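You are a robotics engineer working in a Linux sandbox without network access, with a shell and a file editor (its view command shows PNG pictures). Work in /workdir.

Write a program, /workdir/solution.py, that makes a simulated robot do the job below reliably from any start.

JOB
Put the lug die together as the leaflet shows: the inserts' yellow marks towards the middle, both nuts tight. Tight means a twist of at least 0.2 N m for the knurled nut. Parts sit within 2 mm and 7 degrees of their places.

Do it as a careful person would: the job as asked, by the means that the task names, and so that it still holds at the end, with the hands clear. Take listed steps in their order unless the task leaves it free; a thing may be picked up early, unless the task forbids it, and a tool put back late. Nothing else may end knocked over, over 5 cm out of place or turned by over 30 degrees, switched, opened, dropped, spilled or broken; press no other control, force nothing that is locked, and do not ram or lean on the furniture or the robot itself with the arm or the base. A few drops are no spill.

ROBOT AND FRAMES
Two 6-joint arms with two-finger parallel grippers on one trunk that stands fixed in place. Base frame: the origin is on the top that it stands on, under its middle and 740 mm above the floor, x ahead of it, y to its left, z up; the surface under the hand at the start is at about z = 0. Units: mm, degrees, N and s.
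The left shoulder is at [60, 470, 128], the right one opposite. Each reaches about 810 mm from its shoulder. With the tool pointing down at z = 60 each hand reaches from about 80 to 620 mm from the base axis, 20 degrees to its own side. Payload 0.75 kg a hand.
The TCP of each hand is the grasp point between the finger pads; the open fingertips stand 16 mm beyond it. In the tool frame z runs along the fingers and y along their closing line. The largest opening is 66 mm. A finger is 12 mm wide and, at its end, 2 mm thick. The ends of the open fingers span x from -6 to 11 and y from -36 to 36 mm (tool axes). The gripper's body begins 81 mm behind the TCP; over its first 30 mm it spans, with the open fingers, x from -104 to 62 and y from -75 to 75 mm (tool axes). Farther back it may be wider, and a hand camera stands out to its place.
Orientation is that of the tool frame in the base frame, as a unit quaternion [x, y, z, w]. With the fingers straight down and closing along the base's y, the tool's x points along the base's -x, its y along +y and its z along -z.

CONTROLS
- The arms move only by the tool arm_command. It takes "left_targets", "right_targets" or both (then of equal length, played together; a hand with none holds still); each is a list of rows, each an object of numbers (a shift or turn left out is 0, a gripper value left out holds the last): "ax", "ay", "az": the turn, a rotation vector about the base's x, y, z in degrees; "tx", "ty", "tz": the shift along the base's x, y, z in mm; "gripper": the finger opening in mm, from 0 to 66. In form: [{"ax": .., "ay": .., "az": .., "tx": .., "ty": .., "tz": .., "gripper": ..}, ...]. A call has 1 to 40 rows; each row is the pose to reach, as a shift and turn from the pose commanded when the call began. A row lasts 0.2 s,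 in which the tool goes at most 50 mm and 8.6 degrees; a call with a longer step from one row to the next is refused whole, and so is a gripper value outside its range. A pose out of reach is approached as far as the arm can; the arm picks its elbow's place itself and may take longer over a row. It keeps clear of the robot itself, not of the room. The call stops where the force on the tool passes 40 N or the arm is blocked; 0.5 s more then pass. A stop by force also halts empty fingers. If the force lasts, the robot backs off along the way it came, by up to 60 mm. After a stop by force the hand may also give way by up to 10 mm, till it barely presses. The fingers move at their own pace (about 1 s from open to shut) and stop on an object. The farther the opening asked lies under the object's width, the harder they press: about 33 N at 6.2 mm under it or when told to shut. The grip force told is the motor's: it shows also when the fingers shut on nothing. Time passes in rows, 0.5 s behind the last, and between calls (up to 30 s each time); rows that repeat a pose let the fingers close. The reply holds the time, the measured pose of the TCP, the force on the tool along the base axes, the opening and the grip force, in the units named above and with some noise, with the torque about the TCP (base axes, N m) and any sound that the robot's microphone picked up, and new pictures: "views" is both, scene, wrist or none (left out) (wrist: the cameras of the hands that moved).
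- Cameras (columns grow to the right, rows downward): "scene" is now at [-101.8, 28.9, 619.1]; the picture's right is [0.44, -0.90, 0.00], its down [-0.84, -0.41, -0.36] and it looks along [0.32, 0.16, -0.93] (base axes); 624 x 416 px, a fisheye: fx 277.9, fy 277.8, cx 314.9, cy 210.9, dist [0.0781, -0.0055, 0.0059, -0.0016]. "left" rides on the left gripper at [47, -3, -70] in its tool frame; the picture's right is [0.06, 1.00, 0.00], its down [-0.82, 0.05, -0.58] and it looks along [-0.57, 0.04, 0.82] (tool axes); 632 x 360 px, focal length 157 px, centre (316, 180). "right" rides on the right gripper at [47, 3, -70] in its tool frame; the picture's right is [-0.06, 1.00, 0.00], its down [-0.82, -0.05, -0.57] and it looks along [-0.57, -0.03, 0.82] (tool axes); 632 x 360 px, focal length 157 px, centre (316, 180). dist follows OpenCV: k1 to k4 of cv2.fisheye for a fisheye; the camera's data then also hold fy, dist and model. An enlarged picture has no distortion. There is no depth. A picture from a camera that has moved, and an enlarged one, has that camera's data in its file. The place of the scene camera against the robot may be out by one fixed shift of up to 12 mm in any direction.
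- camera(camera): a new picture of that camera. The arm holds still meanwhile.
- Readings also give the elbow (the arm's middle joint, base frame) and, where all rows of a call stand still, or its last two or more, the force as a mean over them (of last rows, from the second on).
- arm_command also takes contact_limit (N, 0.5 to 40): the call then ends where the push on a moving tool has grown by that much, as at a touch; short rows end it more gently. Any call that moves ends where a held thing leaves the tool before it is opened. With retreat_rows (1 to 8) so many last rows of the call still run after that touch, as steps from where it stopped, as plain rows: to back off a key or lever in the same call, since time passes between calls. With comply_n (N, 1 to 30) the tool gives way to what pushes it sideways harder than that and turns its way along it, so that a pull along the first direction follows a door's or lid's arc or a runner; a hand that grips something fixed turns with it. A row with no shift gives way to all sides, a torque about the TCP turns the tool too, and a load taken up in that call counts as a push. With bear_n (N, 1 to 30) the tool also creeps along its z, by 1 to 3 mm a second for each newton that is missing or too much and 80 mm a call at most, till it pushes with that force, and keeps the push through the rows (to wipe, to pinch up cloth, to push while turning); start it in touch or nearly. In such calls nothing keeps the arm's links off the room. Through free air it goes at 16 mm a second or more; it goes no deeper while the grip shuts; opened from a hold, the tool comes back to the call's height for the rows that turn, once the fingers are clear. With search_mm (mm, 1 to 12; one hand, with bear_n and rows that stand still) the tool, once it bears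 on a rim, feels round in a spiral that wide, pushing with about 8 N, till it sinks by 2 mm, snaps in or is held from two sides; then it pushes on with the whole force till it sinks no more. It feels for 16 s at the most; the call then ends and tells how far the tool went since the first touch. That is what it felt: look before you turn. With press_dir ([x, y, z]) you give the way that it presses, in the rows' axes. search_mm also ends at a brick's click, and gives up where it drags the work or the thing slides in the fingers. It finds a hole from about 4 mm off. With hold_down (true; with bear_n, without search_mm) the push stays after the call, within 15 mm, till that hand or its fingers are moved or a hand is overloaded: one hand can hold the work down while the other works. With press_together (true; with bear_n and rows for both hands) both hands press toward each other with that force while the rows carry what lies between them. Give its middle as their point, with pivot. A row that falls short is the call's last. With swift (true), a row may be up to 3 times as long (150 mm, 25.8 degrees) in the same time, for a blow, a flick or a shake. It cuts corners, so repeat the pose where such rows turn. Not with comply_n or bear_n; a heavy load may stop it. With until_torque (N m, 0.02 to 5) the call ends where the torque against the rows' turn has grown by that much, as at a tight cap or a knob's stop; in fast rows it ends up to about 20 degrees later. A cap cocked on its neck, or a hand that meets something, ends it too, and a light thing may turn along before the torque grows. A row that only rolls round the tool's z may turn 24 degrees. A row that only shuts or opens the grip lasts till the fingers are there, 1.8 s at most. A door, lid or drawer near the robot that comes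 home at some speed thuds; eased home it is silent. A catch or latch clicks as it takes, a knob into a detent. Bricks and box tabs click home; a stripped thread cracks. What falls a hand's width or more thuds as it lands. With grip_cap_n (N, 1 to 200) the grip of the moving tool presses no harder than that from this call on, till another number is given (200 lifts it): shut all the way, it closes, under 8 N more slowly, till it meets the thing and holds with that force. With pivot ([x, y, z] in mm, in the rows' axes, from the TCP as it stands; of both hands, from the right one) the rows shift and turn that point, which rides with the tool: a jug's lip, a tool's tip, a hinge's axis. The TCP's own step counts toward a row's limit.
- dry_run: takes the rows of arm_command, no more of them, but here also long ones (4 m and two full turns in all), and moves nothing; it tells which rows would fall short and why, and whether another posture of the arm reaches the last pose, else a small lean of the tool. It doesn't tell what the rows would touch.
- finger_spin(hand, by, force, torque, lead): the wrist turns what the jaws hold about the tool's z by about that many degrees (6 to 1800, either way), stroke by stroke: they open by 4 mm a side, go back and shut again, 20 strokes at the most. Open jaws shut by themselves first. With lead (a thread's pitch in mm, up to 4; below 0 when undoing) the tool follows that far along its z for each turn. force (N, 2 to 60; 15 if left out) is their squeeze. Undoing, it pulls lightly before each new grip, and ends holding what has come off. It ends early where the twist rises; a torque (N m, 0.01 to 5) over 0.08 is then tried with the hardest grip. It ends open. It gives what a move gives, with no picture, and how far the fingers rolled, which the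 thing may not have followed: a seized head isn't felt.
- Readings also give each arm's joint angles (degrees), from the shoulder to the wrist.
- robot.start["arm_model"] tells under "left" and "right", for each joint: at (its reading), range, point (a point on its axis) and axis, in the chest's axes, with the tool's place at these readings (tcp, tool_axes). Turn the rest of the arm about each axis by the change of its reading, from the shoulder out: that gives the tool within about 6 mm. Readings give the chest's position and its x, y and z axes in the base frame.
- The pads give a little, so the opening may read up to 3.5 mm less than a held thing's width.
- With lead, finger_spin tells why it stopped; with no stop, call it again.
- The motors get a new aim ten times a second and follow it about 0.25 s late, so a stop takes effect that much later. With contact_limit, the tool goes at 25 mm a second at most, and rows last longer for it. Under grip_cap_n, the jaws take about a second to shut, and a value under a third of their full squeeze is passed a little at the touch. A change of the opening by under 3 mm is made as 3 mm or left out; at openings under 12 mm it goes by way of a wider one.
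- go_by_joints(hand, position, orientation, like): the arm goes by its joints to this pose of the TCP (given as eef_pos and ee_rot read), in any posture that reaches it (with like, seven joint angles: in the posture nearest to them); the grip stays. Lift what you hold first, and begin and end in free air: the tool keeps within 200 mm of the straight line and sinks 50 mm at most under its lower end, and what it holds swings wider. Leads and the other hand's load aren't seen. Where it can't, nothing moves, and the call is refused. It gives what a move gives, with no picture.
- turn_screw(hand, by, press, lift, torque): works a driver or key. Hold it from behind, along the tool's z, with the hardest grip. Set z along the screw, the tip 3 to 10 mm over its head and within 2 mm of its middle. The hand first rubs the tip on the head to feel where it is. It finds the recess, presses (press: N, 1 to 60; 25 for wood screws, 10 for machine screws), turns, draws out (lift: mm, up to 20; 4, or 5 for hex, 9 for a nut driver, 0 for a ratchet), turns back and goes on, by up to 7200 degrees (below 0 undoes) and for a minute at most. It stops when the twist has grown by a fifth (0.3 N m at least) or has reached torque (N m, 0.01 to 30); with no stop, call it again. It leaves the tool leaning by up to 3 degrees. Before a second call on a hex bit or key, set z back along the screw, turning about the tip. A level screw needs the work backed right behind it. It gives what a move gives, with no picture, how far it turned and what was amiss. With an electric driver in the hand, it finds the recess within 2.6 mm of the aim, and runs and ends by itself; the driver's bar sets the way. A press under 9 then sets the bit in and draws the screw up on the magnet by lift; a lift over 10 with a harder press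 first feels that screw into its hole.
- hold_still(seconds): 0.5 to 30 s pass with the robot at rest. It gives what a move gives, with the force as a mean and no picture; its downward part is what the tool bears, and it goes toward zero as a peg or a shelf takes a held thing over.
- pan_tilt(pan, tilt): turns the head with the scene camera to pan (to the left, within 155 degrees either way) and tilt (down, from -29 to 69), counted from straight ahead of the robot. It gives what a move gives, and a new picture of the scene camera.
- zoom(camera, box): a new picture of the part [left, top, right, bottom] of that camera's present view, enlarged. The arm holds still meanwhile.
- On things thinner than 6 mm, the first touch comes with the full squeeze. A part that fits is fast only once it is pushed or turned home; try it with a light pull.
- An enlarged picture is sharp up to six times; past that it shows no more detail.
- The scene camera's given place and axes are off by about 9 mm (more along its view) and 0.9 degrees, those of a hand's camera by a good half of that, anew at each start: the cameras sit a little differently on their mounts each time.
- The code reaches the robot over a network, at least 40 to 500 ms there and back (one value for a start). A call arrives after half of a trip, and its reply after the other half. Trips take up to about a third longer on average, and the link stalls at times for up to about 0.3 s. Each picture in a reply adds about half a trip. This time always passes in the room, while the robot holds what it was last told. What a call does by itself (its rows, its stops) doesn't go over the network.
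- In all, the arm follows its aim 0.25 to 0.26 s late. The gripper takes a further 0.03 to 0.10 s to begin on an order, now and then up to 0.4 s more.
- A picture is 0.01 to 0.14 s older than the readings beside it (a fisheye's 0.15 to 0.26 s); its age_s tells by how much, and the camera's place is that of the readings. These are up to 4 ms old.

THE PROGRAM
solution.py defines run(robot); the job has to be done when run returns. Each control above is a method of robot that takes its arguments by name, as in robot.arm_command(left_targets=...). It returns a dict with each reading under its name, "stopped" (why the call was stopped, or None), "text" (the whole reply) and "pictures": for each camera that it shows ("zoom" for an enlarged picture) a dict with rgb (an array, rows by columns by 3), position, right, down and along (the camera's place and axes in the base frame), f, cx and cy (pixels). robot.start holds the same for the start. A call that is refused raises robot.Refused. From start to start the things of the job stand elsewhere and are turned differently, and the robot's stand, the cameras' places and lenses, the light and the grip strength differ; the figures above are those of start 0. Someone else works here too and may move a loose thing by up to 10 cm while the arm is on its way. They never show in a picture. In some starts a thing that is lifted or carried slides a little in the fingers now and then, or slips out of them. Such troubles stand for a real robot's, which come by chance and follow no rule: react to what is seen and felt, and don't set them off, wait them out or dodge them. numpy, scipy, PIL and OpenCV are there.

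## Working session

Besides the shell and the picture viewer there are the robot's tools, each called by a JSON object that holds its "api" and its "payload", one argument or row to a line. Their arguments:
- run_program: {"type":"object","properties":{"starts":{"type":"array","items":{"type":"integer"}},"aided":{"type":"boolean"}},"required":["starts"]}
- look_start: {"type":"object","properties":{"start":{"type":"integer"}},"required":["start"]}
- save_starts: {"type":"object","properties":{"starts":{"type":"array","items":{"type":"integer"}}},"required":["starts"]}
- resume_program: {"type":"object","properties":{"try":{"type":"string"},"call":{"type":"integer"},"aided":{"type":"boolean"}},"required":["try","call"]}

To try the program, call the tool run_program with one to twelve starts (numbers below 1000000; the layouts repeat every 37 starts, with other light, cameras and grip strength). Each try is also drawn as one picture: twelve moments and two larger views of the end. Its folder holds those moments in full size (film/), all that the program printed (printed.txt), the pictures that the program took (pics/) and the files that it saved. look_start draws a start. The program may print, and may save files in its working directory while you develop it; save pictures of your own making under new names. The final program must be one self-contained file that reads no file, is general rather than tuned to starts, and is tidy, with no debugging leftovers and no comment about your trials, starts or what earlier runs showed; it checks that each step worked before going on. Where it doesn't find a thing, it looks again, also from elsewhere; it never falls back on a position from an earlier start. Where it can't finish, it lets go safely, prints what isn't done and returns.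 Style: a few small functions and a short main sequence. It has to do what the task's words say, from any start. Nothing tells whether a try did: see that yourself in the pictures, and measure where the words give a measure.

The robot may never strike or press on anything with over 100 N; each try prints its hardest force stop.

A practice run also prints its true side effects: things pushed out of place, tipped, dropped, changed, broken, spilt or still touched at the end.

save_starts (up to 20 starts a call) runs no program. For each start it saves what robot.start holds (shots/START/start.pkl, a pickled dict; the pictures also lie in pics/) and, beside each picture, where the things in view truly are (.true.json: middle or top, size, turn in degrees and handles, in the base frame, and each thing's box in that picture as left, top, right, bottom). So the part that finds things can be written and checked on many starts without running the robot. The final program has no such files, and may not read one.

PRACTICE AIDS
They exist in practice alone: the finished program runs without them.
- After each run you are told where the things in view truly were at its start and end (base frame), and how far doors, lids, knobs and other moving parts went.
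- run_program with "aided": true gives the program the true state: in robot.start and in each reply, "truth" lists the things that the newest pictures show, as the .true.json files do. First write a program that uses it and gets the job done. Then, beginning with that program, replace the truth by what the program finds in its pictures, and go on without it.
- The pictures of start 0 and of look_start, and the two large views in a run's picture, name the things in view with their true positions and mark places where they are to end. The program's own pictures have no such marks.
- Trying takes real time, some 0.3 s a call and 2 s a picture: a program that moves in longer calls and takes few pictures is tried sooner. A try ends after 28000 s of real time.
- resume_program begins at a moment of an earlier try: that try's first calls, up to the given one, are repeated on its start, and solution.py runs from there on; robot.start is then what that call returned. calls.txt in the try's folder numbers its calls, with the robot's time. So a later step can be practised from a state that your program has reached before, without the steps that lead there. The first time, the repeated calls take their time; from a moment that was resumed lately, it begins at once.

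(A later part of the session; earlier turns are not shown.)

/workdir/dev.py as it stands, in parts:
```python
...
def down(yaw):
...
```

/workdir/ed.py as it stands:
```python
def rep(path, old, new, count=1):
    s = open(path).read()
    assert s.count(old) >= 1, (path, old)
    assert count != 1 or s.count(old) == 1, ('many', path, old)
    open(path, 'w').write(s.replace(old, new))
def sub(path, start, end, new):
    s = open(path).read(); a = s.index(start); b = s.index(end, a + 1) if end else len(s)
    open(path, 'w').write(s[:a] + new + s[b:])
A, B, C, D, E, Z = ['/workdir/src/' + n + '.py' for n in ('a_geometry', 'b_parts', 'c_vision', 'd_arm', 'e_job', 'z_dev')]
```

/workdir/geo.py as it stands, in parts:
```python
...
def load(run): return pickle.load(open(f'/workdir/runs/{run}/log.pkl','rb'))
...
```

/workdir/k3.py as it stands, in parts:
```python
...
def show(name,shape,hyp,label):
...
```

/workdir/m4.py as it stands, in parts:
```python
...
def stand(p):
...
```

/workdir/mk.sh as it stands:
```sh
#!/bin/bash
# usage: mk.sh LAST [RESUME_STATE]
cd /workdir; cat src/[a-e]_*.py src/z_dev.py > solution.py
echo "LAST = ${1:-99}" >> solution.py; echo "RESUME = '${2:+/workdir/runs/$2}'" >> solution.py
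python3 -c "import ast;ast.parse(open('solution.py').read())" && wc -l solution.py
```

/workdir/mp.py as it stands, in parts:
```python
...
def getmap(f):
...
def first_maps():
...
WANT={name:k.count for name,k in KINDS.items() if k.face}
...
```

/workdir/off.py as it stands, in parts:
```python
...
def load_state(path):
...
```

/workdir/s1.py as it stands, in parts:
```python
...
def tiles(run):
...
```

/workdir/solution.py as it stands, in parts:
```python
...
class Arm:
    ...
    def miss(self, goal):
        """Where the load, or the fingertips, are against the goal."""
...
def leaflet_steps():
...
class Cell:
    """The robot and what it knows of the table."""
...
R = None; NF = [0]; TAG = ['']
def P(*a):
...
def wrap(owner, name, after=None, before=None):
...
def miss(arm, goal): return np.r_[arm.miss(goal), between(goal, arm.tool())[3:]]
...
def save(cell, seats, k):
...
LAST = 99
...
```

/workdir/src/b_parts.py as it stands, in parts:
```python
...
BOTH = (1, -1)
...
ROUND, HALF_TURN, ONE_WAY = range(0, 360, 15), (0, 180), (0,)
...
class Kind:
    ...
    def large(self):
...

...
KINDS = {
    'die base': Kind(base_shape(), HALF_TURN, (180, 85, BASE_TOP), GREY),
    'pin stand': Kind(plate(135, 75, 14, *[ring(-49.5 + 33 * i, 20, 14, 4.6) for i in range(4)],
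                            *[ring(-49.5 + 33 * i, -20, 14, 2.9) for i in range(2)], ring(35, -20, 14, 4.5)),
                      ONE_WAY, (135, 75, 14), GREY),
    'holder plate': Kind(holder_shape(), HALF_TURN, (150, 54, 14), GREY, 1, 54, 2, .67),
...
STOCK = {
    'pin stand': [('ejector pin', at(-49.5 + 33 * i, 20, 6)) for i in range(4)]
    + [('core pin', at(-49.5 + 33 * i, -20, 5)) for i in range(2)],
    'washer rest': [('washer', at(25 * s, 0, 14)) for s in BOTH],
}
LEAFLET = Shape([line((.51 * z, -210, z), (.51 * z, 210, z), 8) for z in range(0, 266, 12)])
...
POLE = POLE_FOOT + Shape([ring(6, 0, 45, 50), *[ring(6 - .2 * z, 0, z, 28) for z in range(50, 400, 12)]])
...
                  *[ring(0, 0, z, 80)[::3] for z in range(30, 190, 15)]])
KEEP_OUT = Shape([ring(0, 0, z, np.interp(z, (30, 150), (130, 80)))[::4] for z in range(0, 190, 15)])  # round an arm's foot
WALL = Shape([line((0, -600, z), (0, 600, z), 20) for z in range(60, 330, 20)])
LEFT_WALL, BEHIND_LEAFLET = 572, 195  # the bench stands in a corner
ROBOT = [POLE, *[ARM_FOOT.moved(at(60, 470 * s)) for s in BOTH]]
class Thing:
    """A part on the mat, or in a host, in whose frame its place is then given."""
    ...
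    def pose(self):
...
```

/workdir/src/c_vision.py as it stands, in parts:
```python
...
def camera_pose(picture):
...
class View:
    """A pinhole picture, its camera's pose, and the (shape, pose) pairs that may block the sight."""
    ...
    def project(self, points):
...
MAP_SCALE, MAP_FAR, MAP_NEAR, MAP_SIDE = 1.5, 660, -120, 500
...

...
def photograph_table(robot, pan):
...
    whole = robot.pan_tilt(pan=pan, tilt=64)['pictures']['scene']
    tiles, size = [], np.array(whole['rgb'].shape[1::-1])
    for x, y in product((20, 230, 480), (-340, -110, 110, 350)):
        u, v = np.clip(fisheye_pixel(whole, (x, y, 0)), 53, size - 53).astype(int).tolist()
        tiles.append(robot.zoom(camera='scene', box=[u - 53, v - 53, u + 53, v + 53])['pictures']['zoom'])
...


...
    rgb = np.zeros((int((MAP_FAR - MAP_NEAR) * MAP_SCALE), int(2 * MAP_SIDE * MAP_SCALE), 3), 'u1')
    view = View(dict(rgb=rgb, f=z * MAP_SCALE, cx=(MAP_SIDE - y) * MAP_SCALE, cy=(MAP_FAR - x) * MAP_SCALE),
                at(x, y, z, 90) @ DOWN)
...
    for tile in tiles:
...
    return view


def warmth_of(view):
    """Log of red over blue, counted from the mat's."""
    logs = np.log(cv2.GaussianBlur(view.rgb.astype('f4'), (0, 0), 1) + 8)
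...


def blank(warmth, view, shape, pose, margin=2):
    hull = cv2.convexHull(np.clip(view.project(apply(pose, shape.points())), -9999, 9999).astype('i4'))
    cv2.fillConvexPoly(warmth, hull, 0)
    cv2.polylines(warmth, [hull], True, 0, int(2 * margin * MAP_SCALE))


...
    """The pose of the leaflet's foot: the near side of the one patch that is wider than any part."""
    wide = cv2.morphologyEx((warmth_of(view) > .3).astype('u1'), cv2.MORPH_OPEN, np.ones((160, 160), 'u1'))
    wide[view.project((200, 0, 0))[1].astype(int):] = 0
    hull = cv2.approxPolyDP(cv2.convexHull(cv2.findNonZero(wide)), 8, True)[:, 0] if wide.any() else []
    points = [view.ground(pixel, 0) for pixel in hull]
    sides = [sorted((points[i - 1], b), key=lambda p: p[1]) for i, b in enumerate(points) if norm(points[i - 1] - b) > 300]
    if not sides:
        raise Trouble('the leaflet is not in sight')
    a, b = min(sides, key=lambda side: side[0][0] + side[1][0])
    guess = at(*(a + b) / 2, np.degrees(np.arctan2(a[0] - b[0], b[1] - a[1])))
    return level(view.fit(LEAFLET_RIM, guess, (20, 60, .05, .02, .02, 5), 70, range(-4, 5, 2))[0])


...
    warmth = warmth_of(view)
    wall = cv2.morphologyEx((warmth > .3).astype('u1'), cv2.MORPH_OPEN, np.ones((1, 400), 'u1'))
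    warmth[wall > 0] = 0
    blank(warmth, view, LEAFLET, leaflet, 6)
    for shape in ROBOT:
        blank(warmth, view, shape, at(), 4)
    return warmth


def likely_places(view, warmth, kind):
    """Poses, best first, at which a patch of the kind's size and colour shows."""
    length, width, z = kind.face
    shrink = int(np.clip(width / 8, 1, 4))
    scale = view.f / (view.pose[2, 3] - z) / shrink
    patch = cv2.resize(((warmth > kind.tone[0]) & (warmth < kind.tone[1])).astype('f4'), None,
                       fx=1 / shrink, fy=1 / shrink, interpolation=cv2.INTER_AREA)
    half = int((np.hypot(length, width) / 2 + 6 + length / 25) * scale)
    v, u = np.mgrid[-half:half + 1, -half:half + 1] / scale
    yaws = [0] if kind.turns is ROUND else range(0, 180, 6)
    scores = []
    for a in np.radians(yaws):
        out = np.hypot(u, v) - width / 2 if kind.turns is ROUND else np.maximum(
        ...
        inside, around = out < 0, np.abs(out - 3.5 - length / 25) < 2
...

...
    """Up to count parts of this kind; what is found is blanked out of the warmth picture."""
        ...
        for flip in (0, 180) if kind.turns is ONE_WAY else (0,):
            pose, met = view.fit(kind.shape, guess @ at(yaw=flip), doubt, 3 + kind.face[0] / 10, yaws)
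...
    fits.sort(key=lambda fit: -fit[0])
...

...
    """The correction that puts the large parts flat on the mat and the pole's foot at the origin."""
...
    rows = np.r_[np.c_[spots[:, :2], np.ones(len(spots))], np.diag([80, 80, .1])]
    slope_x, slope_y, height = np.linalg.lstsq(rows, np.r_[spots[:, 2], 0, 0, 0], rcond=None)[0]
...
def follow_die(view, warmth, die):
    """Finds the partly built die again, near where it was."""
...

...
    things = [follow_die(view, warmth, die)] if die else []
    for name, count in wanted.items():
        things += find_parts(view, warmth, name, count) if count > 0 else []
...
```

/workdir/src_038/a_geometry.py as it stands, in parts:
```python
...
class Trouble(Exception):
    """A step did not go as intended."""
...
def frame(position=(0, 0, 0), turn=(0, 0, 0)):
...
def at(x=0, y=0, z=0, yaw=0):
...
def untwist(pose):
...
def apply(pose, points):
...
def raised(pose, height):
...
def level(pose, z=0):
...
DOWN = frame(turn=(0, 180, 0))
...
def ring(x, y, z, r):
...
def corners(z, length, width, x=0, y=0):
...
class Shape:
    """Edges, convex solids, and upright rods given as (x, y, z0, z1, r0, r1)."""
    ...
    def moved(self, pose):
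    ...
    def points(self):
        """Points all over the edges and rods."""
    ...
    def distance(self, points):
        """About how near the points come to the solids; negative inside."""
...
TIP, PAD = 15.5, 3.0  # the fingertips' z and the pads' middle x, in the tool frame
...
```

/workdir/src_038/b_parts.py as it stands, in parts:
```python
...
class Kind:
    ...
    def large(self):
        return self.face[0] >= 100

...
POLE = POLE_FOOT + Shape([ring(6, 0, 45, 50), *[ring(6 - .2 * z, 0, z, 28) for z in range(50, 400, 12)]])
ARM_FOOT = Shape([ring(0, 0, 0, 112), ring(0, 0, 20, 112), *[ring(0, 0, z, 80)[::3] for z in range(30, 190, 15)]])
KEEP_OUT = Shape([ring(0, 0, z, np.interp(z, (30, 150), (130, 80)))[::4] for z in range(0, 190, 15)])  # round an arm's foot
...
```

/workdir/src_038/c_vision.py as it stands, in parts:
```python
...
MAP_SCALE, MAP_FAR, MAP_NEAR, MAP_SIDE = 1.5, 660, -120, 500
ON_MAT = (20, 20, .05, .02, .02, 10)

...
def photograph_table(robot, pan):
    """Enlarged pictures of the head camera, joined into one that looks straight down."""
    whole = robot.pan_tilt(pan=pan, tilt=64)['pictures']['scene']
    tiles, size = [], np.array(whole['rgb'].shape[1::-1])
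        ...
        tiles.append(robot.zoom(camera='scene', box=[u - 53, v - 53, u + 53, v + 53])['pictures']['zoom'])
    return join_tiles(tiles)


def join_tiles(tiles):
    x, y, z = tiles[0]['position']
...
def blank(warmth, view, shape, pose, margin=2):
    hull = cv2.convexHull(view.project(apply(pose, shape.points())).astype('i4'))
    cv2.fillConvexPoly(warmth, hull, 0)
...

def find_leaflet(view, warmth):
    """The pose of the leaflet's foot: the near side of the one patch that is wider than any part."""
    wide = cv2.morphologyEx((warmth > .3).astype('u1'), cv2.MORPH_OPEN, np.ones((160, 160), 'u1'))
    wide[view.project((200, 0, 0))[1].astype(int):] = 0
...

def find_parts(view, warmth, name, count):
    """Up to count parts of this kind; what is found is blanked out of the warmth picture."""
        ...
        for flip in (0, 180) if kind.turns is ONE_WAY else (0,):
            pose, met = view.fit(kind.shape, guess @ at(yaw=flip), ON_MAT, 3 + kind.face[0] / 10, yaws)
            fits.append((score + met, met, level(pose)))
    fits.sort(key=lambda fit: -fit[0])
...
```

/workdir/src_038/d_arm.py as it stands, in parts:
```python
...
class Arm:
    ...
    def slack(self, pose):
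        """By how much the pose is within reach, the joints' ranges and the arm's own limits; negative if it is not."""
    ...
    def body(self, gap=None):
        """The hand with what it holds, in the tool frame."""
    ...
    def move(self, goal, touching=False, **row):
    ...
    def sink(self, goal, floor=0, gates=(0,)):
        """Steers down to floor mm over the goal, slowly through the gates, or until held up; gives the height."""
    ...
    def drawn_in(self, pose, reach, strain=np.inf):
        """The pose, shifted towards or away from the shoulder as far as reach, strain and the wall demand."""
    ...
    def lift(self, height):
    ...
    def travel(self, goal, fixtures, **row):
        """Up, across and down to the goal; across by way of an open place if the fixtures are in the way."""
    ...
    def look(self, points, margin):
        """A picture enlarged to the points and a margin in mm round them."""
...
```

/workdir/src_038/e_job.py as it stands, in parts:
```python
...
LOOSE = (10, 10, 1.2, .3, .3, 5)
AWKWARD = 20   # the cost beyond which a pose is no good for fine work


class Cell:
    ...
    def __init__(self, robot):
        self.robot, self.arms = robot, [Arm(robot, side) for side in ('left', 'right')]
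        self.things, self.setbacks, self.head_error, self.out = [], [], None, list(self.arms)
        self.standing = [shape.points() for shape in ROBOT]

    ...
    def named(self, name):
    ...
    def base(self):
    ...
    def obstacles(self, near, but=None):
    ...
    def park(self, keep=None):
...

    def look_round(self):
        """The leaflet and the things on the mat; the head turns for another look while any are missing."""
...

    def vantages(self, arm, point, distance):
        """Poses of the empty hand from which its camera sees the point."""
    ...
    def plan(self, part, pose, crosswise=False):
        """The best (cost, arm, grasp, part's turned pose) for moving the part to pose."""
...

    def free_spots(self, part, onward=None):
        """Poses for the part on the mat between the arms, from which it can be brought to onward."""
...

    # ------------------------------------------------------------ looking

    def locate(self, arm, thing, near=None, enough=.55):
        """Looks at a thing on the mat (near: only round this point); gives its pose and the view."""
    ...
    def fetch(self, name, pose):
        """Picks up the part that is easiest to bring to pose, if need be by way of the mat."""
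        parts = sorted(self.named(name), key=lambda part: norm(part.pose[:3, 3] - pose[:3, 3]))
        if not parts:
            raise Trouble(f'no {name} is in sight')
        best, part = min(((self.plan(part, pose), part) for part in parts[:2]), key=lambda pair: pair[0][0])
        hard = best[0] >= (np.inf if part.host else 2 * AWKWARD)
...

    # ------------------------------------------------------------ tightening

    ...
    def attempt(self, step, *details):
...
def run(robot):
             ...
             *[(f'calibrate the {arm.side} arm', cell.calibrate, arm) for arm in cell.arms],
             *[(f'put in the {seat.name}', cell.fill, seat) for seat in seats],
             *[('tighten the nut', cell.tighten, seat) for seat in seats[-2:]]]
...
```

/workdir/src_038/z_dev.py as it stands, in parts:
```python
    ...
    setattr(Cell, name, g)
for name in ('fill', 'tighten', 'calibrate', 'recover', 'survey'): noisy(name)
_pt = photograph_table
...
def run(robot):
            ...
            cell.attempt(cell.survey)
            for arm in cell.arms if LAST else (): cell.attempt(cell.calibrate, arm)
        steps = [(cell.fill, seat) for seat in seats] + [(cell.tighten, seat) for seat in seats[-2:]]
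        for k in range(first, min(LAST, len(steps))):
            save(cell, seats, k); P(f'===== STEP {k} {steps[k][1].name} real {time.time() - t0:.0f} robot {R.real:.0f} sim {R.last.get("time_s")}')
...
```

```bash
cd /workdir
python3 - <<'E'
from ed import *
rep(B, "        return self.face[0] >= 100", "        return bool(self.face) and self.face[0] >= 100")
rep(B, "ARM_FOOT = Shape([ring(0, 0, 0, 112), ring(0, 0, 20, 112), *[ring(0, 0, z, 80)[::3] for z in range(30, 190, 15)]])",
 "ARM_FOOT = Shape([ring(0, 0, 0, 112), ring(0, 0, 20, 112), ring(-130, 0, 40, 65)[::3],\n                  *[ring(0, 0, z, 80)[::3] for z in range(30, 190, 15)]])")
rep(C, "ON_MAT = (20, 20, .05, .02, .02, 10)", "ON_MAT, NEAR_MAT = (20, 20, .05, .02, .02, 10), (20, 20, 20, 1, 1, 10)")
rep(C, "    return join_tiles(tiles)\n", "    return from_above([View(tile, camera_pose(tile)) for tile in tiles])\n")
rep(C, '''    """Enlarged pictures of the head camera, joined into one that looks straight down."""\n''', '''    """A map of the mat from enlarged pictures of the head camera."""\n''')
sub(C, "def join_tiles", "def blank", '''def from_above(tiles):
    """Views from one place, joined into one that looks straight down."""
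    x, y, z = tiles[0].pose[:3, 3]
    rgb = np.zeros((int((MAP_FAR - MAP_NEAR) * MAP_SCALE), int(2 * MAP_SIDE * MAP_SCALE), 3), 'u1')
    view = View(dict(rgb=rgb, f=z * MAP_SCALE, cx=(MAP_SIDE - y) * MAP_SCALE, cy=(MAP_FAR - x) * MAP_SCALE),
                at(x, y, z, 90) @ DOWN)
    square = corners(0, z / 2, z / 2, x + z / 2, y)
    for tile in tiles:
        warp = cv2.getPerspectiveTransform(tile.project(square).astype('f4'), view.project(square).astype('f4'))
        cv2.warpPerspective(tile.rgb, warp, rgb.shape[1::-1], rgb, cv2.INTER_LINEAR, cv2.BORDER_TRANSPARENT)
    return view


def warmth_of(view):
    """Log of red over blue, counted from the mat's."""
    logs = np.log(cv2.GaussianBlur(view.rgb.astype('f4'), (0, 0), 1) + 8)
    warmth, shown = logs[..., 0] - logs[..., 2], view.rgb.any(2)
    return (warmth - np.median(warmth[shown][::31])) * shown


''')
rep(C, "cv2.convexHull(view.project(apply(pose, shape.points())).astype('i4'))", "cv2.convexHull(np.clip(view.project(apply(pose, shape.points())), -9999, 9999).astype('i4'))")
rep(C, "def find_leaflet(view, warmth):", "def find_leaflet(view):")
rep(C, "wide = cv2.morphologyEx((warmth > .3)", "wide = cv2.morphologyEx((warmth_of(view) > .3)")
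rep(C, "def likely_places(", '''def warmth_on_mat(view, leaflet):
    """The warmth picture without the wall, the leaflet and the robot."""
    warmth = warmth_of(view)
    wall = cv2.morphologyEx((warmth > .3).astype('u1'), cv2.MORPH_OPEN, np.ones((1, 400), 'u1'))
    warmth[wall > 0] = 0
    blank(warmth, view, LEAFLET, leaflet, 6)
    for shape in ROBOT:
        blank(warmth, view, shape, at(), 4)
    return warmth


def likely_places(''')
rep(C, "def find_parts(view, warmth, name, count):", "def find_parts(view, warmth, name, count, doubt=ON_MAT):")
rep(C, "guess @ at(yaw=flip), ON_MAT, 3", "guess @ at(yaw=flip), doubt, 3")
rep(C, "fits.append((score + met, met, level(pose)))", "fits.append((score + met, met, level(pose, pose[2, 3])))")
sub(C, "def head_camera_error", "    rows = np.r_", '''def head_camera_error(view):
    """The correction that puts the large parts flat on the mat and the pole's foot at the origin."""
    warmth = warmth_on_mat(view, find_leaflet(view))
    spots = np.array([thing.pose[:3, 3] for name, kind in KINDS.items() if kind.large
                      for thing in find_parts(view, warmth, name, 1, NEAR_MAT)])
    if len(spots) < 3:
        raise Trouble('the large parts are not in sight')
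''')
sub(C, "def read_table", None, '''def read_table(view, leaflet, wanted, die=None):
    """The things on the mat; wanted tells how many of each kind to look for."""
    warmth = warmth_on_mat(view, leaflet)
    things = [follow_die(view, warmth, die)] if die else []
    for name, count in wanted.items():
        things += find_parts(view, warmth, name, count) if count > 0 else []
    return things


''')
E
cat > t1.py <<'E'
from mp import *
from multiprocessing import Pool
def one(a):
    s,f=a; v=getmap(f)
    try:
        warmth = warmth_on_mat(v, find_leaflet(v))
        big=[(n[:3],round(t.pose[2,3],1)) for n,k in KINDS.items() if k.large for t in find_parts(v,warmth,n,1,NEAR_MAT)]
        e=head_camera_error(v); v.pose=e@v.pose; leaf=find_leaflet(v); th=read_table(v,leaf,WANT)
        return s,len(th),untwist(e),big,untwist(leaf)[[0,1,5]].round(),max(abs(t.pose[2,3]) for t in th).round(2)
    except Exception as x: return s,repr(x)
cv2.setNumThreads(1)
with Pool(2) as p:
    for r in p.imap(one,list(first_maps().items())): print(*r,flush=True)
E
time OMP_NUM_THREADS=1 python3 t1.py
```

```text
0 15 [-8.39  6.38 -4.41 -0.7   0.43  0.  ] [('die', np.float64(4.8)), ('pin', np.float64(3.7)), ('hol', np.float64(7.3)), ('eje', np.float64(8.2)), ('was', np.float64(2.3))] [480.   6.   1.] 0.0
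1 15 [ 1.54  0.66  7.06  0.46 -0.9   0.  ] [('die', np.float64(-12.7)), ('pin', np.float64(-6.1)), ('hol', np.float64(-12.1)), ('eje', np.float64(-12.9)), ('was', np.float64(-9.7))] [469.  -7.   1.] 0.0
10 15 [-10.31   3.71   8.08   1.07   1.5    0.  ] [('die', np.float64(-0.8)), ('pin', np.float64(1.9)), ('hol', np.float64(1.0)), ('eje', np.float64(-1.5)), ('was', np.float64(10.1))] [489.  11.   0.] 0.0
12 15 [-9.26 12.06 13.57  0.34  0.22  0.  ] [('die', np.float64(-12.8)), ('pin', np.float64(-11.5)), ('hol', np.float64(-10.7)), ('eje', np.float64(-15.2)), ('was', np.float64(-11.5))] [492.   8.   0.] 0.0
19 15 [ 1.27 17.17  0.78  0.14  0.05  0.  ] [('die', np.float64(-0.5)), ('pin', np.float64(0.7)), ('hol', np.float64(0.4)), ('eje', np.float64(-1.5)), ('was', np.float64(-0.9))] [431. -37.  -1.] 0.0
2 15 [ 1.5   3.78 -9.34  0.3   0.01  0.  ] [('die', np.float64(9.9)), ('pin', np.float64(10.9)), ('hol', np.float64(10.1)), ('eje', np.float64(7.8)), ('was', np.float64(9.8))] [493.   4.   1.] 0.0
3 15 [12.29 -0.78  9.16 -1.17 -0.28  0.  ] [('die', np.float64(-10.0)), ('pin', np.float64(-14.9)), ('hol', np.float64(-9.6)), ('eje', np.float64(-3.0)), ('was', np.float64(-14.9))] [391.  -5.  -0.] 0.0
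5 15 [-16.82  -6.32  -0.07  -0.83   0.25   0.  ] [('die', np.float64(-1.2)), ('pin', np.float64(-0.5)), ('hol', np.float64(3.0)), ('eje', np.float64(5.9)), ('was', np.float64(-4.0))] [480.  -7.   1.] 0.01
6 15 [-2.03 18.83  2.36  0.57  0.44 -0.  ] [('die', np.float64(0.0)), ('pin', np.float64(2.3)), ('hol', np.float64(2.1)), ('eje', np.float64(-1.7)), ('was', np.float64(2.6))] [491.  -3.  -1.] 0.0
7 15 [ 3.2   3.32  9.74 -0.    0.65  0.  ] [('die', np.float64(-7.4)), ('pin', np.float64(-7.6)), ('hol', np.float64(-4.1)), ('eje', np.float64(-6.5)), ('was', np.float64(-6.0))] [446.  -3.   1.] 0.0
8 15 [ -3.5  -10.3    7.13  -0.2    0.66   0.  ] [('die', np.float64(-6.6)), ('pin', np.float64(-7.1)), ('hol', np.float64(-4.5)), ('eje', np.float64(-2.5)), ('was', np.float64(-4.4))] [374.  14.  -2.] 0.0
9 15 [16.73 11.99  7.26 -0.34 -1.2   0.  ] [('die', np.float64(-12.2)), ('pin', np.float64(-11.9)), ('hol', np.float64(-13.9)), ('eje', np.float64(-12.9)), ('was', np.float64(-17.8))] [458. -37.   7.] 0.0
37 15 [-5.81  6.09 -4.15 -0.81  0.23  0.  ] [('die', np.float64(4.5)), ('pin', np.float64(1.5)), ('hol', np.float64(5.5)), ('eje', np.float64(6.8)), ('was', np.float64(0.1))] [480.   6.   1.] 0.0
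38 15 [ -8.09   3.47 -12.81   0.4    0.48  -0.  ] [('die', np.float64(14.0)), ('pin', np.float64(16.9)), ('hol', np.float64(18.3)), ('eje', np.float64(11.7)), ('was', np.float64(15.0))] [469.  -6.   1.] 0.0
39 15 [-31.45   8.06  -3.42   0.1    1.27   0.  ] [('die', np.float64(8.4)), ('pin', np.float64(9.5)), ('hol', np.float64(13.1)), ('eje', np.float64(9.5)), ('was', np.float64(11.7))] [494.  -2.  -0.] 0.0
40 15 [ 6.49 -2.76  5.92 -0.76 -0.22  0.  ] [('die', np.float64(-7.5)), ('pin', np.float64(-9.6)), ('hol', np.float64(-6.2)), ('eje', np.float64(-1.6)), ('was', np.float64(-9.6))] [391.  -7.  -1.] 0.0
42 15 [-6.34 -5.16 -3.72  0.12 -0.04  0.  ] [('die', np.float64(2.3)), ('pin', np.float64(5.4)), ('hol', np.float64(3.5)), ('eje', np.float64(3.5)), ('was', np.float64(3.6))] [479.  -7.   0.] 0.0
43 15 [-12.49  -3.6  -10.84  -0.25   0.57   0.  ] [('die', np.float64(14.4)), ('pin', np.float64(12.7)), ('hol', np.float64(17.5)), ('eje', np.float64(13.3)), ('was', np.float64(11.1))] [492.   8.   0.] 0.0
44 15 [ 8.99 -0.79 15.8   0.04  0.18  0.  ] [('die', np.float64(-14.8)), ('pin', np.float64(-15.7)), ('hol', np.float64(-13.7)), ('eje', np.float64(-15.6)), ('was', np.float64(-14.7))] [445.   4.   1.] 0.0
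45 15 [  1.04 -11.89   0.86  -0.62   0.62   0.  ] [('die', np.float64(-0.3)), ('pin', np.float64(-2.7)), ('hol', np.float64(1.3)), ('eje', np.float64(5.9)), ('was', np.float64(0.2))] [374.  14.  -1.] 0.0
46 15 [ 4.61  6.47 -0.02  0.62 -0.67  0.  ] [('die', np.float64(-2.0)), ('pin', np.float64(1.1)), ('hol', np.float64(-2.6)), ('eje', np.float64(-6.4)), ('was', np.float64(-1.7))] [457. -38.   6.] 0.0
47 15 [ -6.29 -13.5    2.56   0.43   1.36   0.  ] [('die', np.float64(4.9)), ('pin', np.float64(3.3)), ('hol', np.float64(6.6)), ('eje', np.float64(5.9)), ('was', np.float64(10.2))] [487.   6.  -0.] 0.0
49 15 [13.08 -1.19  1.99 -0.39 -0.34  0.  ] [('die', np.float64(-2.9)), ('pin', np.float64(-2.8)), ('hol', np.float64(-3.0)), ('eje', np.float64(-1.5)), ('was', np.float64(-8.0))] [493.  -2.  -0.] 0.0
56 15 [-8.64 16.51 15.15  0.48  0.7   0.  ] [('die', np.float64(-14.0)), ('pin', np.float64(-10.0)), ('hol', np.float64(-10.8)), ('eje', np.float64(-13.4)), ('was', np.float64(-9.0))] [431. -39.  -1.] 0.0
41 15 [-4.23 -0.67 -1.85 -0.1  -0.26  0.  ] [('die', np.float64(0.9)), ('pin', np.float64(0.7)), ('hol', np.float64(-0.4)), ('eje', np.float64(2.6)), ('was', np.float64(-1.1))] [488.  19.   1.] 0.0
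48 15 [-19.5    4.41   7.09  -0.6   -0.22   0.  ] [('die', np.float64(-7.6)), ('pin', np.float64(-10.8)), ('hol', np.float64(-8.2)), ('eje', np.float64(-6.4)), ('was', np.float64(-12.6))] [484.  -8.   2.] 0.0
50 15 [-10.78   2.3   13.63   0.38   0.22   0.  ] [('die', np.float64(-12.8)), ('pin', np.float64(-11.5)), ('hol', np.float64(-12.2)), ('eje', np.float64(-13.8)), ('was', np.float64(-10.2))] [491.  11.  -0.] 0.0
51 15 [ 11.2  -11.87   4.51  -0.12  -0.2   -0.  ] [('die', np.float64(-5.1)), ('pin', np.float64(-4.9)), ('hol', np.float64(-4.1)), ('eje', np.float64(-5.2)), ('was', np.float64(-8.5))] [470.  12.  -2.] 0.0
52 15 [  9.32  14.   -16.86   0.    -1.29   0.  ] [('die', np.float64(14.1)), ('pin', np.float64(14.6)), ('hol', np.float64(6.3)), ('eje', np.float64(10.2)), ('was', np.float64(9.7))] [444.   2.  -0.] 0.01
53 15 [-21.     1.99   9.37   2.54   3.23  -0.  ] [('die', np.float64(6.8)), ('pin', np.float64(3.9)), ('hol', np.float64(14.4)), ('eje', np.float64(10.7)), ('was', np.float64(27.5))] [477. -40.  -4.] 0.0
54 15 [ 2.93  1.06  4.99 -0.89 -0.6   0.  ] [('die', np.float64(-7.1)), ('pin', np.float64(-9.2)), ('hol', np.float64(-7.5)), ('eje', np.float64(-4.4)), ('was', np.float64(-13.9))] [443.   6.   0.] 0.0
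55 15 [ 7.34 14.81 -2.12  0.65  0.68 -0.  ] [('die', np.float64(4.6)), ('pin', np.float64(8.4)), ('hol', np.float64(9.2)), ('eje', np.float64(2.5)), ('was', np.float64(7.7))] [490.  -8.  -1.] 0.0
75 15 [-1.86 -2.98  6.35 -0.36  0.28  0.  ] [('die', np.float64(-6.3)), ('pin', np.float64(-5.8)), ('hol', np.float64(-3.3)), ('eje', np.float64(-3.2)), ('was', np.float64(-8.0))] [470. -16.   0.] 0.0
81 15 [  2.49   8.62 -12.36  -0.24   1.04  -0.  ] [('die', np.float64(15.9)), ('pin', np.float64(15.4)), ('hol', np.float64(20.2)), ('eje', np.float64(19.1)), ('was', np.float64(17.9))] [446.   4.   1.] 0.0
82 15 [ 0.51 13.08 20.22  0.94  0.77 -0.  ] [('die', np.float64(-18.1)), ('pin', np.float64(-15.8)), ('hol', np.float64(-15.9)), ('eje', np.float64(-21.7)), ('was', np.float64(-12.3))] [373.   8.  -3.] 0.0
84 15 [-3.71 -1.39 22.05 -0.17  1.5   0.  ] [('die', np.float64(-14.6)), ('pin', np.float64(-17.9)), ('hol', np.float64(-12.2)), ('eje', np.float64(-8.3)), ('was', np.float64(-10.8))] [487.   8.   0.] 0.0
74 15 [ 2.13  1.61 12.44 -0.32 -0.    0.  ] [('die', np.float64(-13.0)), ('pin', np.float64(-13.8)), ('hol', np.float64(-12.6)), ('eje', np.float64(-11.7)), ('was', np.float64(-14.5))] [482.   6.   1.] 0.0
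76 15 [ 1.92 -7.15  6.48 -0.58 -0.12  0.  ] [('die', np.float64(-8.1)), ('pin', np.float64(-8.6)), ('hol', np.float64(-6.6)), ('eje', np.float64(-4.9)), ('was', np.float64(-9.8))] [490.  -3.  -0.] 0.0
79 15 [-3.53 10.82 -5.43  0.55  0.05  0.  ] [('die', np.float64(4.6)), ('pin', np.float64(9.2)), ('hol', np.float64(6.3)), ('eje', np.float64(3.6)), ('was', np.float64(7.6))] [480. -11.  -0.] 0.0
87 15 [ 2.7  -2.51 -5.86  0.01  0.17  0.  ] [('die', np.float64(5.9)), ('pin', np.float64(6.7)), ('hol', np.float64(7.1)), ('eje', np.float64(7.2)), ('was', np.float64(6.8))] [491.  11.  -0.] 0.0
91 15 [12.15 -0.27 -1.58 -0.3  -0.14  0.  ] [('die', np.float64(1.2)), ('pin', np.float64(0.6)), ('hol', np.float64(2.3)), ('eje', np.float64(1.5)), ('was', np.float64(-2.1))] [442.  -7.  -1.] 0.0
93 15 [ 3.21  0.29  2.16  0.69 -0.13  0.  ] [('die', np.float64(-0.3)), ('pin', np.float64(0.7)), ('hol', np.float64(-3.1)), ('eje', np.float64(-6.3)), ('was', np.float64(-0.1))] [431. -36.  -1.] 0.0
114 15 [ 0.01  0.68 -1.56 -1.11  0.09  0.  ] [('die', np.float64(1.5)), ('pin', np.float64(-3.1)), ('hol', np.float64(3.0)), ('eje', np.float64(7.5)), ('was', np.float64(-2.4))] [391.   7.   1.] 0.0
117 14 [ -5.47 -14.57   6.35  -0.04   0.18   0.  ] [('die', np.float64(-5.3)), ('pin', np.float64(-5.2)), ('hol', np.float64(-3.6)), ('eje', np.float64(-6.1)), ('was', np.float64(-6.8))] [488.   6.   0.] 0.0
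120 15 [-2.1   3.82 -5.04  0.51  0.28  0.  ] [('die', np.float64(5.9)), ('pin', np.float64(9.1)), ('hol', np.float64(8.2)), ('eje', np.float64(4.7)), ('was', np.float64(8.8))] [457. -32.   7.] 0.0
20 15 [0.6  2.53 5.69 0.15 0.11 0.  ] [('die', np.float64(-6.5)), ('pin', np.float64(-4.5)), ('hol', np.float64(-7.0)), ('eje', np.float64(-4.7)), ('was', np.float64(-4.4))] [491.  -5.  -1.] 0.0
21 15 [13.29  4.78 19.57  0.56 -0.66  0.  ] [('die', np.float64(-22.9)), ('pin', np.float64(-19.4)), ('hol', np.float64(-24.5)), ('eje', np.float64(-24.9)), ('was', np.float64(-18.2))] [486. -16.  -2.] 0.0
22 15 [14.94 -3.17 -8.32 -0.49 -1.31  0.  ] [('die', np.float64(3.8)), ('pin', np.float64(2.7)), ('hol', np.float64(2.2)), ('eje', np.float64(2.7)), ('was', np.float64(-3.8))] [494.  -4.  -0.] 0.0
23 15 [ 1.55  6.86  6.63 -0.57 -0.15  0.  ] [('die', np.float64(-8.6)), ('pin', np.float64(-8.8)), ('hol', np.float64(-7.7)), ('eje', np.float64(-3.7)), ('was', np.float64(-11.5))] [492.  -0.  -0.] 0.0
24 15 [ 6.   -0.35 -8.07  0.15  0.63  0.  ] [('die', np.float64(9.4)), ('pin', np.float64(8.9)), ('hol', np.float64(12.0)), ('eje', np.float64(10.5)), ('was', np.float64(15.5))] [478.  19.  -0.] 0.01
real	2m56.059s
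user	5m44.142s
sys	0m3.023s
```

```bash
cd /workdir; python3 - <<'E'
from ed import *
sub(E, "    def look_round(self):", "    def vantages(", '''    def register(self, view):
        """Learns the head camera's error and where the leaflet and the walls stand."""
        error = head_camera_error(view)
        view.pose = error @ view.pose
        self.leaflet, self.head_error = find_leaflet(view), error
        self.standing += [shape.points() for shape in (
            LEAFLET.moved(self.leaflet), WALL.moved(at(self.leaflet[0, 3] + BEHIND_LEAFLET)), WALL.moved(at(300, LEFT_WALL, 0, 90)))]

    def look_round(self):
        """The things on the mat; the head turns for another look while any are missing."""
        die = next((thing for thing in self.named('die base') if thing.guests), None)
        taken = [part.name for part in ([die, *die.guests] if die else []) + [arm.load[0] for arm in self.laden]]
        wanted, maps = {name: kind.count - taken.count(name) for name, kind in KINDS.items() if kind.face}, []
        for pan in (0, 12, -12):
            with suppress(Trouble):
                view = photograph_table(self.robot, pan)
                if self.head_error is None:
                    self.register(view)
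                else:
                    view.pose = self.head_error @ view.pose
                maps.append(read_table(view, self.leaflet, wanted, die))
                if len(maps[-1]) == sum(wanted.values()) + bool(die):
                    break
        if not maps:
            raise Trouble('the leaflet or the die is not in sight')
        return max(maps, key=len)

    def survey(self):
        self.park()
        things = self.look_round()
        for k, thing in enumerate(things):
            for known in self.named(thing.name) if thing.name in STOCK else ():
                turned_round = known.place[:2, 0] @ thing.place[:2, 0] < 0
                known.place, things[k] = thing.place @ at(yaw=180 * turned_round), known
        self.things = things + [thing for thing in self.things if not thing.kind.face]

    def scout(self, name):
        """Searches the mat patch by patch with the hands' cameras, for a part that the head camera does not show."""
        for arm, x, y in product(self.arms, (390, 250, 110), (120, 350)) if KINDS[name].face else ():
            self.park(arm)
            patch = at(x, y * arm.sign)
            arm.travel(arm.drawn_in(raised(patch, 200) @ DOWN, 560), self.fixtures, gripper=66)
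            view = from_above([arm.look(apply(patch, corners(0, 150, 240)), 15)])
            warmth = warmth_on_mat(view, self.leaflet)
            for thing in self.things:
                blank(warmth, view, thing.shape, thing.pose)
            found = find_parts(view, warmth, name, 1)
            if found:
                self.things += found
                return found
        raise Trouble(f'no {name} is in sight')

''')
rep(E, '''        parts = sorted(self.named(name), key=lambda part: norm(part.pose[:3, 3] - pose[:3, 3]))
        if not parts:
            raise Trouble(f'no {name} is in sight')
''', '''        parts = sorted(self.named(name) or self.scout(name), key=lambda part: norm(part.pose[:3, 3] - pose[:3, 3]))
''')
rep(E, "self.things, self.setbacks, self.head_error, self.out = [], [], None, list(self.arms)\n", "self.things, self.setbacks, self.out = [], [], list(self.arms)\n        self.head_error = self.leaflet = None\n")
sub(E, "    def free_spots(", "    # ------------------------------------------------------------ looking", '''    def clearance_test(self, part):
        """A function that tells whether the part, at a pose on the mat, keeps clear of all else."""
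        taken = np.zeros((1200, 1200), 'u1')
        for points in [apply(thing.pose, thing.shape.points()) for thing in self.things if thing is not part] + self.standing:
            hull = cv2.convexHull((points[:, :2] + 600).astype('i4'))
            cv2.polylines(cv2.fillConvexPoly(taken, hull, 1), [hull], True, 1, 24)
        outline = part.kind.shape.points()
        return lambda pose: not taken[tuple(np.clip(apply(pose, outline)[:, 1::-1] + 600, 0, 1199).astype(int).T)].any()

    def free_spots(self, part, onward=None):
        """Poses for the part on the mat between the arms, from which it can be brought to onward."""
        clear = self.clearance_test(part)
        places = sorted(product(range(70, 400, 15), range(-240, 241, 15)), key=lambda xy: np.hypot(xy[0] - 60, abs(xy[1]) + 470))
        for (x, y), yaw in product(places, (0,) if part.kind.turns is ROUND else (0, 90, 30, 120, 60, 150)):
            spot = at(x, y, 0, yaw)
            if clear(spot) and (onward is None or self.plan(Thing(part.name, spot), onward)[1]):
                yield spot

''')
rep(E, "    # ------------------------------------------------------------ tightening", '''    # ------------------------------------------------------------ the die's own place

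    def workable(self, pose):
        """Whether a washer can be brought straight from its rest to both studs of a base that stands at pose."""
        return all(self.plan(washer, pose @ at(63 * s, 0, 76))[1] for washer in self.named('washer')[:1] for s in BOTH)

    def drags(self):
        """Clear ways to pull the base by a stud, as (length, the base's pose with that stud ahead, shift, end pose)."""
        clear = self.clearance_test(self.base)
        for end, bearing in product(HALF_TURN, range(-60, 61, 5)):
            pose = start = self.base.pose @ at(yaw=end)
            way = (start @ at(yaw=bearing))[:3, 0]
            for length in range(10, 310, 10):
                pose = frame(10 * way) @ pose @ at(63) @ at(yaw=5 * way @ pose[:3, 1]) @ at(-63)
                if length > 30 and not clear(pose):
                    break
                yield length, start, length * way, pose

    def draw_die_near(self):
        """Pulls the bare base over the mat if it stands where the hands cannot finish the job."""
        if self.workable(self.base.pose):
            return
        drags = sorted(self.drags(), key=lambda drag: norm(drag[3][:2, 3] - HANDY))
        _, start, shift, _ = next((drag for drag in drags[:12] if self.workable(drag[3])), drags[0])
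        grips = [(arm, start @ at(63, 0, 32, yaw) @ DOWN @ at(-PAD, 0, -TIP)) for arm in self.arms for yaw in HALF_TURN]
        arm, grip = max(grips, key=lambda pair: min(pair[0].slack(frame(shift * k) @ pair[1]) for k in (0, 1)))
        self.park(arm)
        arm.travel(raised(grip, 80), self.fixtures, gripper=24)
        grip = inv(self.base.pose) @ grip
        grip = self.locate(arm, self.base, enough=.7)[0] @ grip
        arm.move(raised(grip, 66))
        arm.sink(grip)
        arm.grip(0)
        arm.move(frame(shift) @ grip)
        arm.grip(24)
        arm.lift(80)
        self.survey()
        if not self.workable(self.base.pose):
            raise Trouble('the die base stands out of reach')

    # ------------------------------------------------------------ tightening''')
rep(E, "AWKWARD = 20   # the cost beyond which a pose is no good for fine work\n", "AWKWARD = 20       # the cost beyond which a pose is no good for fine work\nHANDY = (150, 0)   # where both hands reach the die best\n")
rep(E, "             *[(f'put in the {seat.name}'", "             ('bring the die base within reach', cell.draw_die_near),\n             *[(f'put in the {seat.name}'")
rep(Z, "            for arm in cell.arms if LAST else (): cell.attempt(cell.calibrate, arm)\n", "            for arm in cell.arms if LAST else (): cell.attempt(cell.calibrate, arm)\n            cell.attempt(cell.draw_die_near)\n")
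rep(Z, "for name in ('fill', 'tighten',", "for name in ('draw_die_near', 'fill', 'tighten',")
E
cat > t2.py <<'E'
from off import *
seen=set()
for f in sorted(glob.glob('runs/03[379]_*/state00.pkl'),reverse=True):
    s=int(f.split('start')[1].split('/')[0])
    if s%37 in seen: continue
    seen.add(s%37)
    cell=load_state(f)[0]; t=time.time()
    w=cell.named('washer')
    print(s,untwist(cell.base.pose)[[0,1,5]].round(),cell.workable(cell.base.pose),[round(cell.plan(x,cell.base.pose@at(63*k,0,76))[0],1) for x in w for k in BOTH],'%.1f'%(time.time()-t))
    if not cell.workable(cell.base.pose):
        d=sorted(cell.drags(), key=lambda drag: norm(drag[3][:2, 3] - HANDY)); print(len(d),time.time()-t)
        for x in d[:12]: print(x[0],x[2],untwist(x[3])[[0,1,5]],cell.workable(x[3]))
E
python3 t2.py
```

```text
93 [   8. -161.   88.] True [np.float64(4.7), np.float64(4.4), np.float64(4.7), np.float64(4.4)] 1.6
91 [224.  35.  89.] True [np.float64(10.7), np.float64(4.4), np.float64(10.8), np.float64(4.4)] 3.3
87 [232. -29. 100.] True [np.float64(7.6), np.float64(4.4), np.float64(7.6), np.float64(4.4)] 2.7
53 [256.  -4.  88.] True [np.float64(10.8), np.float64(4.4), np.float64(10.8), np.float64(4.4)] 3.7
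24 [267. -15.  90.] True [np.float64(9.9), np.float64(4.4), np.float64(9.9), np.float64(4.4)] 3.1
23 [237.  -2. 105.] True [np.float64(9.0), np.float64(4.4), np.float64(9.0), np.float64(4.4)] 2.2
22 [222. -18.  78.] True [np.float64(7.8), np.float64(4.4), np.float64(7.8), np.float64(4.4)] 2.3Traceback (most recent call last):
  File "/workdir/t2.py", line 9, in <module>
    print(s,untwist(cell.base.pose)[[0,1,5]].round(),cell.workable(cell.base.pose),[round(cell.plan(x,cell.base.pose@at(63*k,0,76))[0],1) for x in w for k in BOTH],'%.1f'%(time.time()-t))
                    ^^^^^^^^^
  File "<string>", line 74, in base
off.Trouble: the die base is not in sight
```

```bash
cd /workdir; sed -i 's/    cell=load_state(f)\[0\]; t=time.time()/    cell=load_state(f)[0]; t=time.time()\n    if not cell.named("die base") or s in (93,91,87,53,24,23,22): continue/' t2.py; python3 t2.py | sed 's/np.float64//g'
```

```text
20 [114. 239.  83.] False [inf, (22.9), inf, (23.0)] 3.2
389 3.879676103591919
120 [  15.74 -118.96    0.  ] [118.68 120.71 -87.51] False
120 [   5.31 -119.88    0.  ] [111.88 119.84 -90.81] True
110 [  14.43 -109.05    0.  ] [117.89 130.64 -87.99] False
110 [  23.88 -107.38    0.  ] [123.91 132.1  -84.86] False
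110 [   4.87 -109.89    0.  ] [111.79 129.83 -91.13] False
110 [  -4.73 -109.9     0.  ] [105.67 129.66 -94.3 ] False
110 [ 59.16 -92.73   0.  ] [146.13 144.16 -72.73] False
100 [ 13.12 -99.14   0.  ] [117.16 140.57 -88.52] False
100 [ 21.71 -97.62   0.  ] [122.51 141.93 -85.57] False
100 [  4.43 -99.9    0.  ] [111.74 139.81 -91.49] False
100 [ 30.13 -95.35   0.  ] [127.75 143.86 -82.65] False
100 [ -4.3  -99.91   0.  ] [106.29 139.63 -94.47] False
120 [214.   1.  97.] True [(8.6), (4.4), (8.6), (4.4)] 2.6
117 [231. -33.  73.] True [(7.6), (4.4), (7.6), (4.4)] 2.5
114 [135.  40.  94.] True [(10.8), (4.4), (10.8), (4.4)] 3.5
79 [188. -13.  87.] True [(7.7), (4.4), (7.7), (4.4)] 2.5
76 [229. -41.  90.] True [(7.6), (4.4), (7.7), (4.4)] 2.8
75 [284.  29.  92.] True [(11.2), (5.4), (11.3), (5.4)] 3.3
74 [222. -64. 106.] True [(4.9), (4.4), (4.9), (4.4)] 1.4
55 [218.  13.  99.] True [(10.7), (4.4), (10.7), (4.4)] 3.5
52 [206. -17. 101.] True [(7.7), (4.4), (7.7), (4.4)] 2.9
51 [257.   4.  91.] True [(10.8), (4.4), (10.8), (4.4)] 3.7
84 [290. -20.  89.] True [(10.4), (4.4), (10.4), (4.4)] 3.6
82 [116. -28.  97.] True [(6.5), (4.4), (6.5), (4.4)] 3.5
81 [208. -52.   2.] True [(4.4), (4.4), (4.4), (4.4)] 1.4
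48 [243.  36.  83.] True [(10.8), (4.4), (10.8), (4.4)] 3.0
41 [220.  13.  99.] True [(10.6), (4.4), (10.6), (4.4)] 3.9
```

```bash
cd /workdir; python3 - <<'E'
from ed import *
rep(E, "product(HALF_TURN, range(-60, 61, 5))", "product(HALF_TURN, range(-60, 61, 2))")
rep(E, '''        drags = sorted(self.drags(), key=lambda drag: norm(drag[3][:2, 3] - HANDY))
        _, start, shift, _ = next((drag for drag in drags[:12] if self.workable(drag[3])), drags[0])
''', '''        start, shift, _ = min(self.drags(), key=lambda drag: norm(drag[2][:2, 3] - HANDY))
''')
rep(E, "yield length, start, length * way, pose", "yield start, length * way, pose")
rep(E, "as (length, the base's pose with that stud ahead, shift, end pose)", "as (its pose with that stud ahead, the shift, its pose at the end)")
E
cat > t3.py <<'E'
from off import *
cell=load_state('runs/039_start20/state00.pkl')[0]
print([(t.name[:3],untwist(t.pose)[[0,1,5]].round()) for t in cell.things])
d=sorted(cell.drags(), key=lambda drag: norm(drag[2][:2, 3] - HANDY))
for x in d[:4]:
    print(x[1],untwist(x[2])[[0,1,5]],[round(float(cell.plan(w,x[2]@at(63*k,0,76))[0]),1) for w in cell.named('washer')[:1] for k in BOTH])
    start,shift,_=x
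    for arm in cell.arms:
        for yaw in HALF_TURN:
            g=start @ at(63, 0, 32, yaw) @ DOWN @ at(-PAD, 0, -TIP)
            print('  ',arm.side,yaw,[round(float(arm.slack(frame(shift*k)@g))) for k in (0,1)],[round(float(arm.body(24).distance(apply(inv(frame(shift*k)@g),cell.obstacles(g,cell.base))))) for k in (0,.5,1)])
E
python3 t3.py
```

```text
[('die', array([114., 239.,  83.])), ('pin', array([ 122., -266.,  -74.])), ('hol', array([319., 226.,  -1.])), ('eje', array([328., 376.,  50.])), ('was', array([ 236., -272.,   63.])), ('ins', array([409.,  68.,  53.])), ('ins', array([ 203.,   26., -140.])), ('rai', array([ 269., -150.,  160.])), ('rai', array([477., 269.,  12.])), ('run', array([262.,  18.,   8.])), ('nut', array([ 332., -354.,    0.])), ('nut', array([279., -37.,   0.])), ('spr', array([ 351., -119.,    0.])), ('spr', array([364., -51.,  -0.])), ('spr', array([286., -87.,   0.]))]
[  18.98 -239.25    0.  ] [121.15   0.39 -86.81] [4.1, 7.5]
   left 0 [37, 20] [57, 26, 41]
   left 180 [4, 2] [79, 29, 42]
   right 0 [-60, -12] [57, 26, 41]
   right 180 [-66, 42] [79, 29, 42]
[  19.78 -249.22    0.  ] [121.82  -9.59 -86.69] [4.1, 7.4]
   left 0 [37, 18] [57, 25, 42]
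   left 180 [4, 2] [79, 27, 42]
   right 0 [-60, -11] [57, 25, 42]
   right 180 [-66, 44] [79, 27, 42]
[  18.19 -229.28    0.  ] [120.51  10.36 -86.94] [4.1, 8.3]
   left 0 [37, 23] [57, 28, 40]
   left 180 [4, 3] [79, 30, 40]
   right 0 [-60, -12] [57, 28, 40]
   right 180 [-66, 40] [79, 30, 40]
[  20.57 -259.19    0.  ] [122.49 -19.57 -86.58] [4.1, 7.4]
   left 0 [37, 15] [57, 24, 44]
   left 180 [4, 2] [79, 26, 44]
   right 0 [-60, -11] [57, 24, 44]
   right 180 [-66, 45] [79, 26, 44]
```

```bash
cd /workdir; cat > x9.py <<'E'
_fa = from_above
def from_above(tiles):
    v = _fa(tiles)
    if len(tiles) == 1: cv2.imwrite(f'scout{R.n:04d}.png', v.rgb[..., ::-1]); pickle.dump((v.f, v.centre, v.pose), open(f'scout{R.n:04d}.pkl', 'wb'))
    return v
wrap(Arm, 'move', lambda o, n, arm, goal, *a, **k: norm(arm.miss(goal)) > 8 and P('  move miss', arm.miss(goal), R.last[arm.side + '_wrist_force']))
def experiment(R):
    cell = Cell(R); cell.attempt(cell.survey)
    for arm in cell.arms: cell.attempt(cell.calibrate, arm)
    cell.attempt(cell.draw_die_near)
    save(cell, leaflet_steps(), 0)
    for name in ('sprue cone', 'runner block'):
        was = cell.named(name)
        for t in was: cell.things.remove(t)
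        try: P('SCOUT', name, [t.pose[:3, 3] for t in was], [t.pose[:3, 3] for t in cell.scout(name)])
        except Trouble as e: P('SCOUT', name, [t.pose[:3, 3] for t in was], e)
    cell.park()
E
./mk.sh 0; cat x9.py >> solution.py
```

```text
1640 solution.py
```

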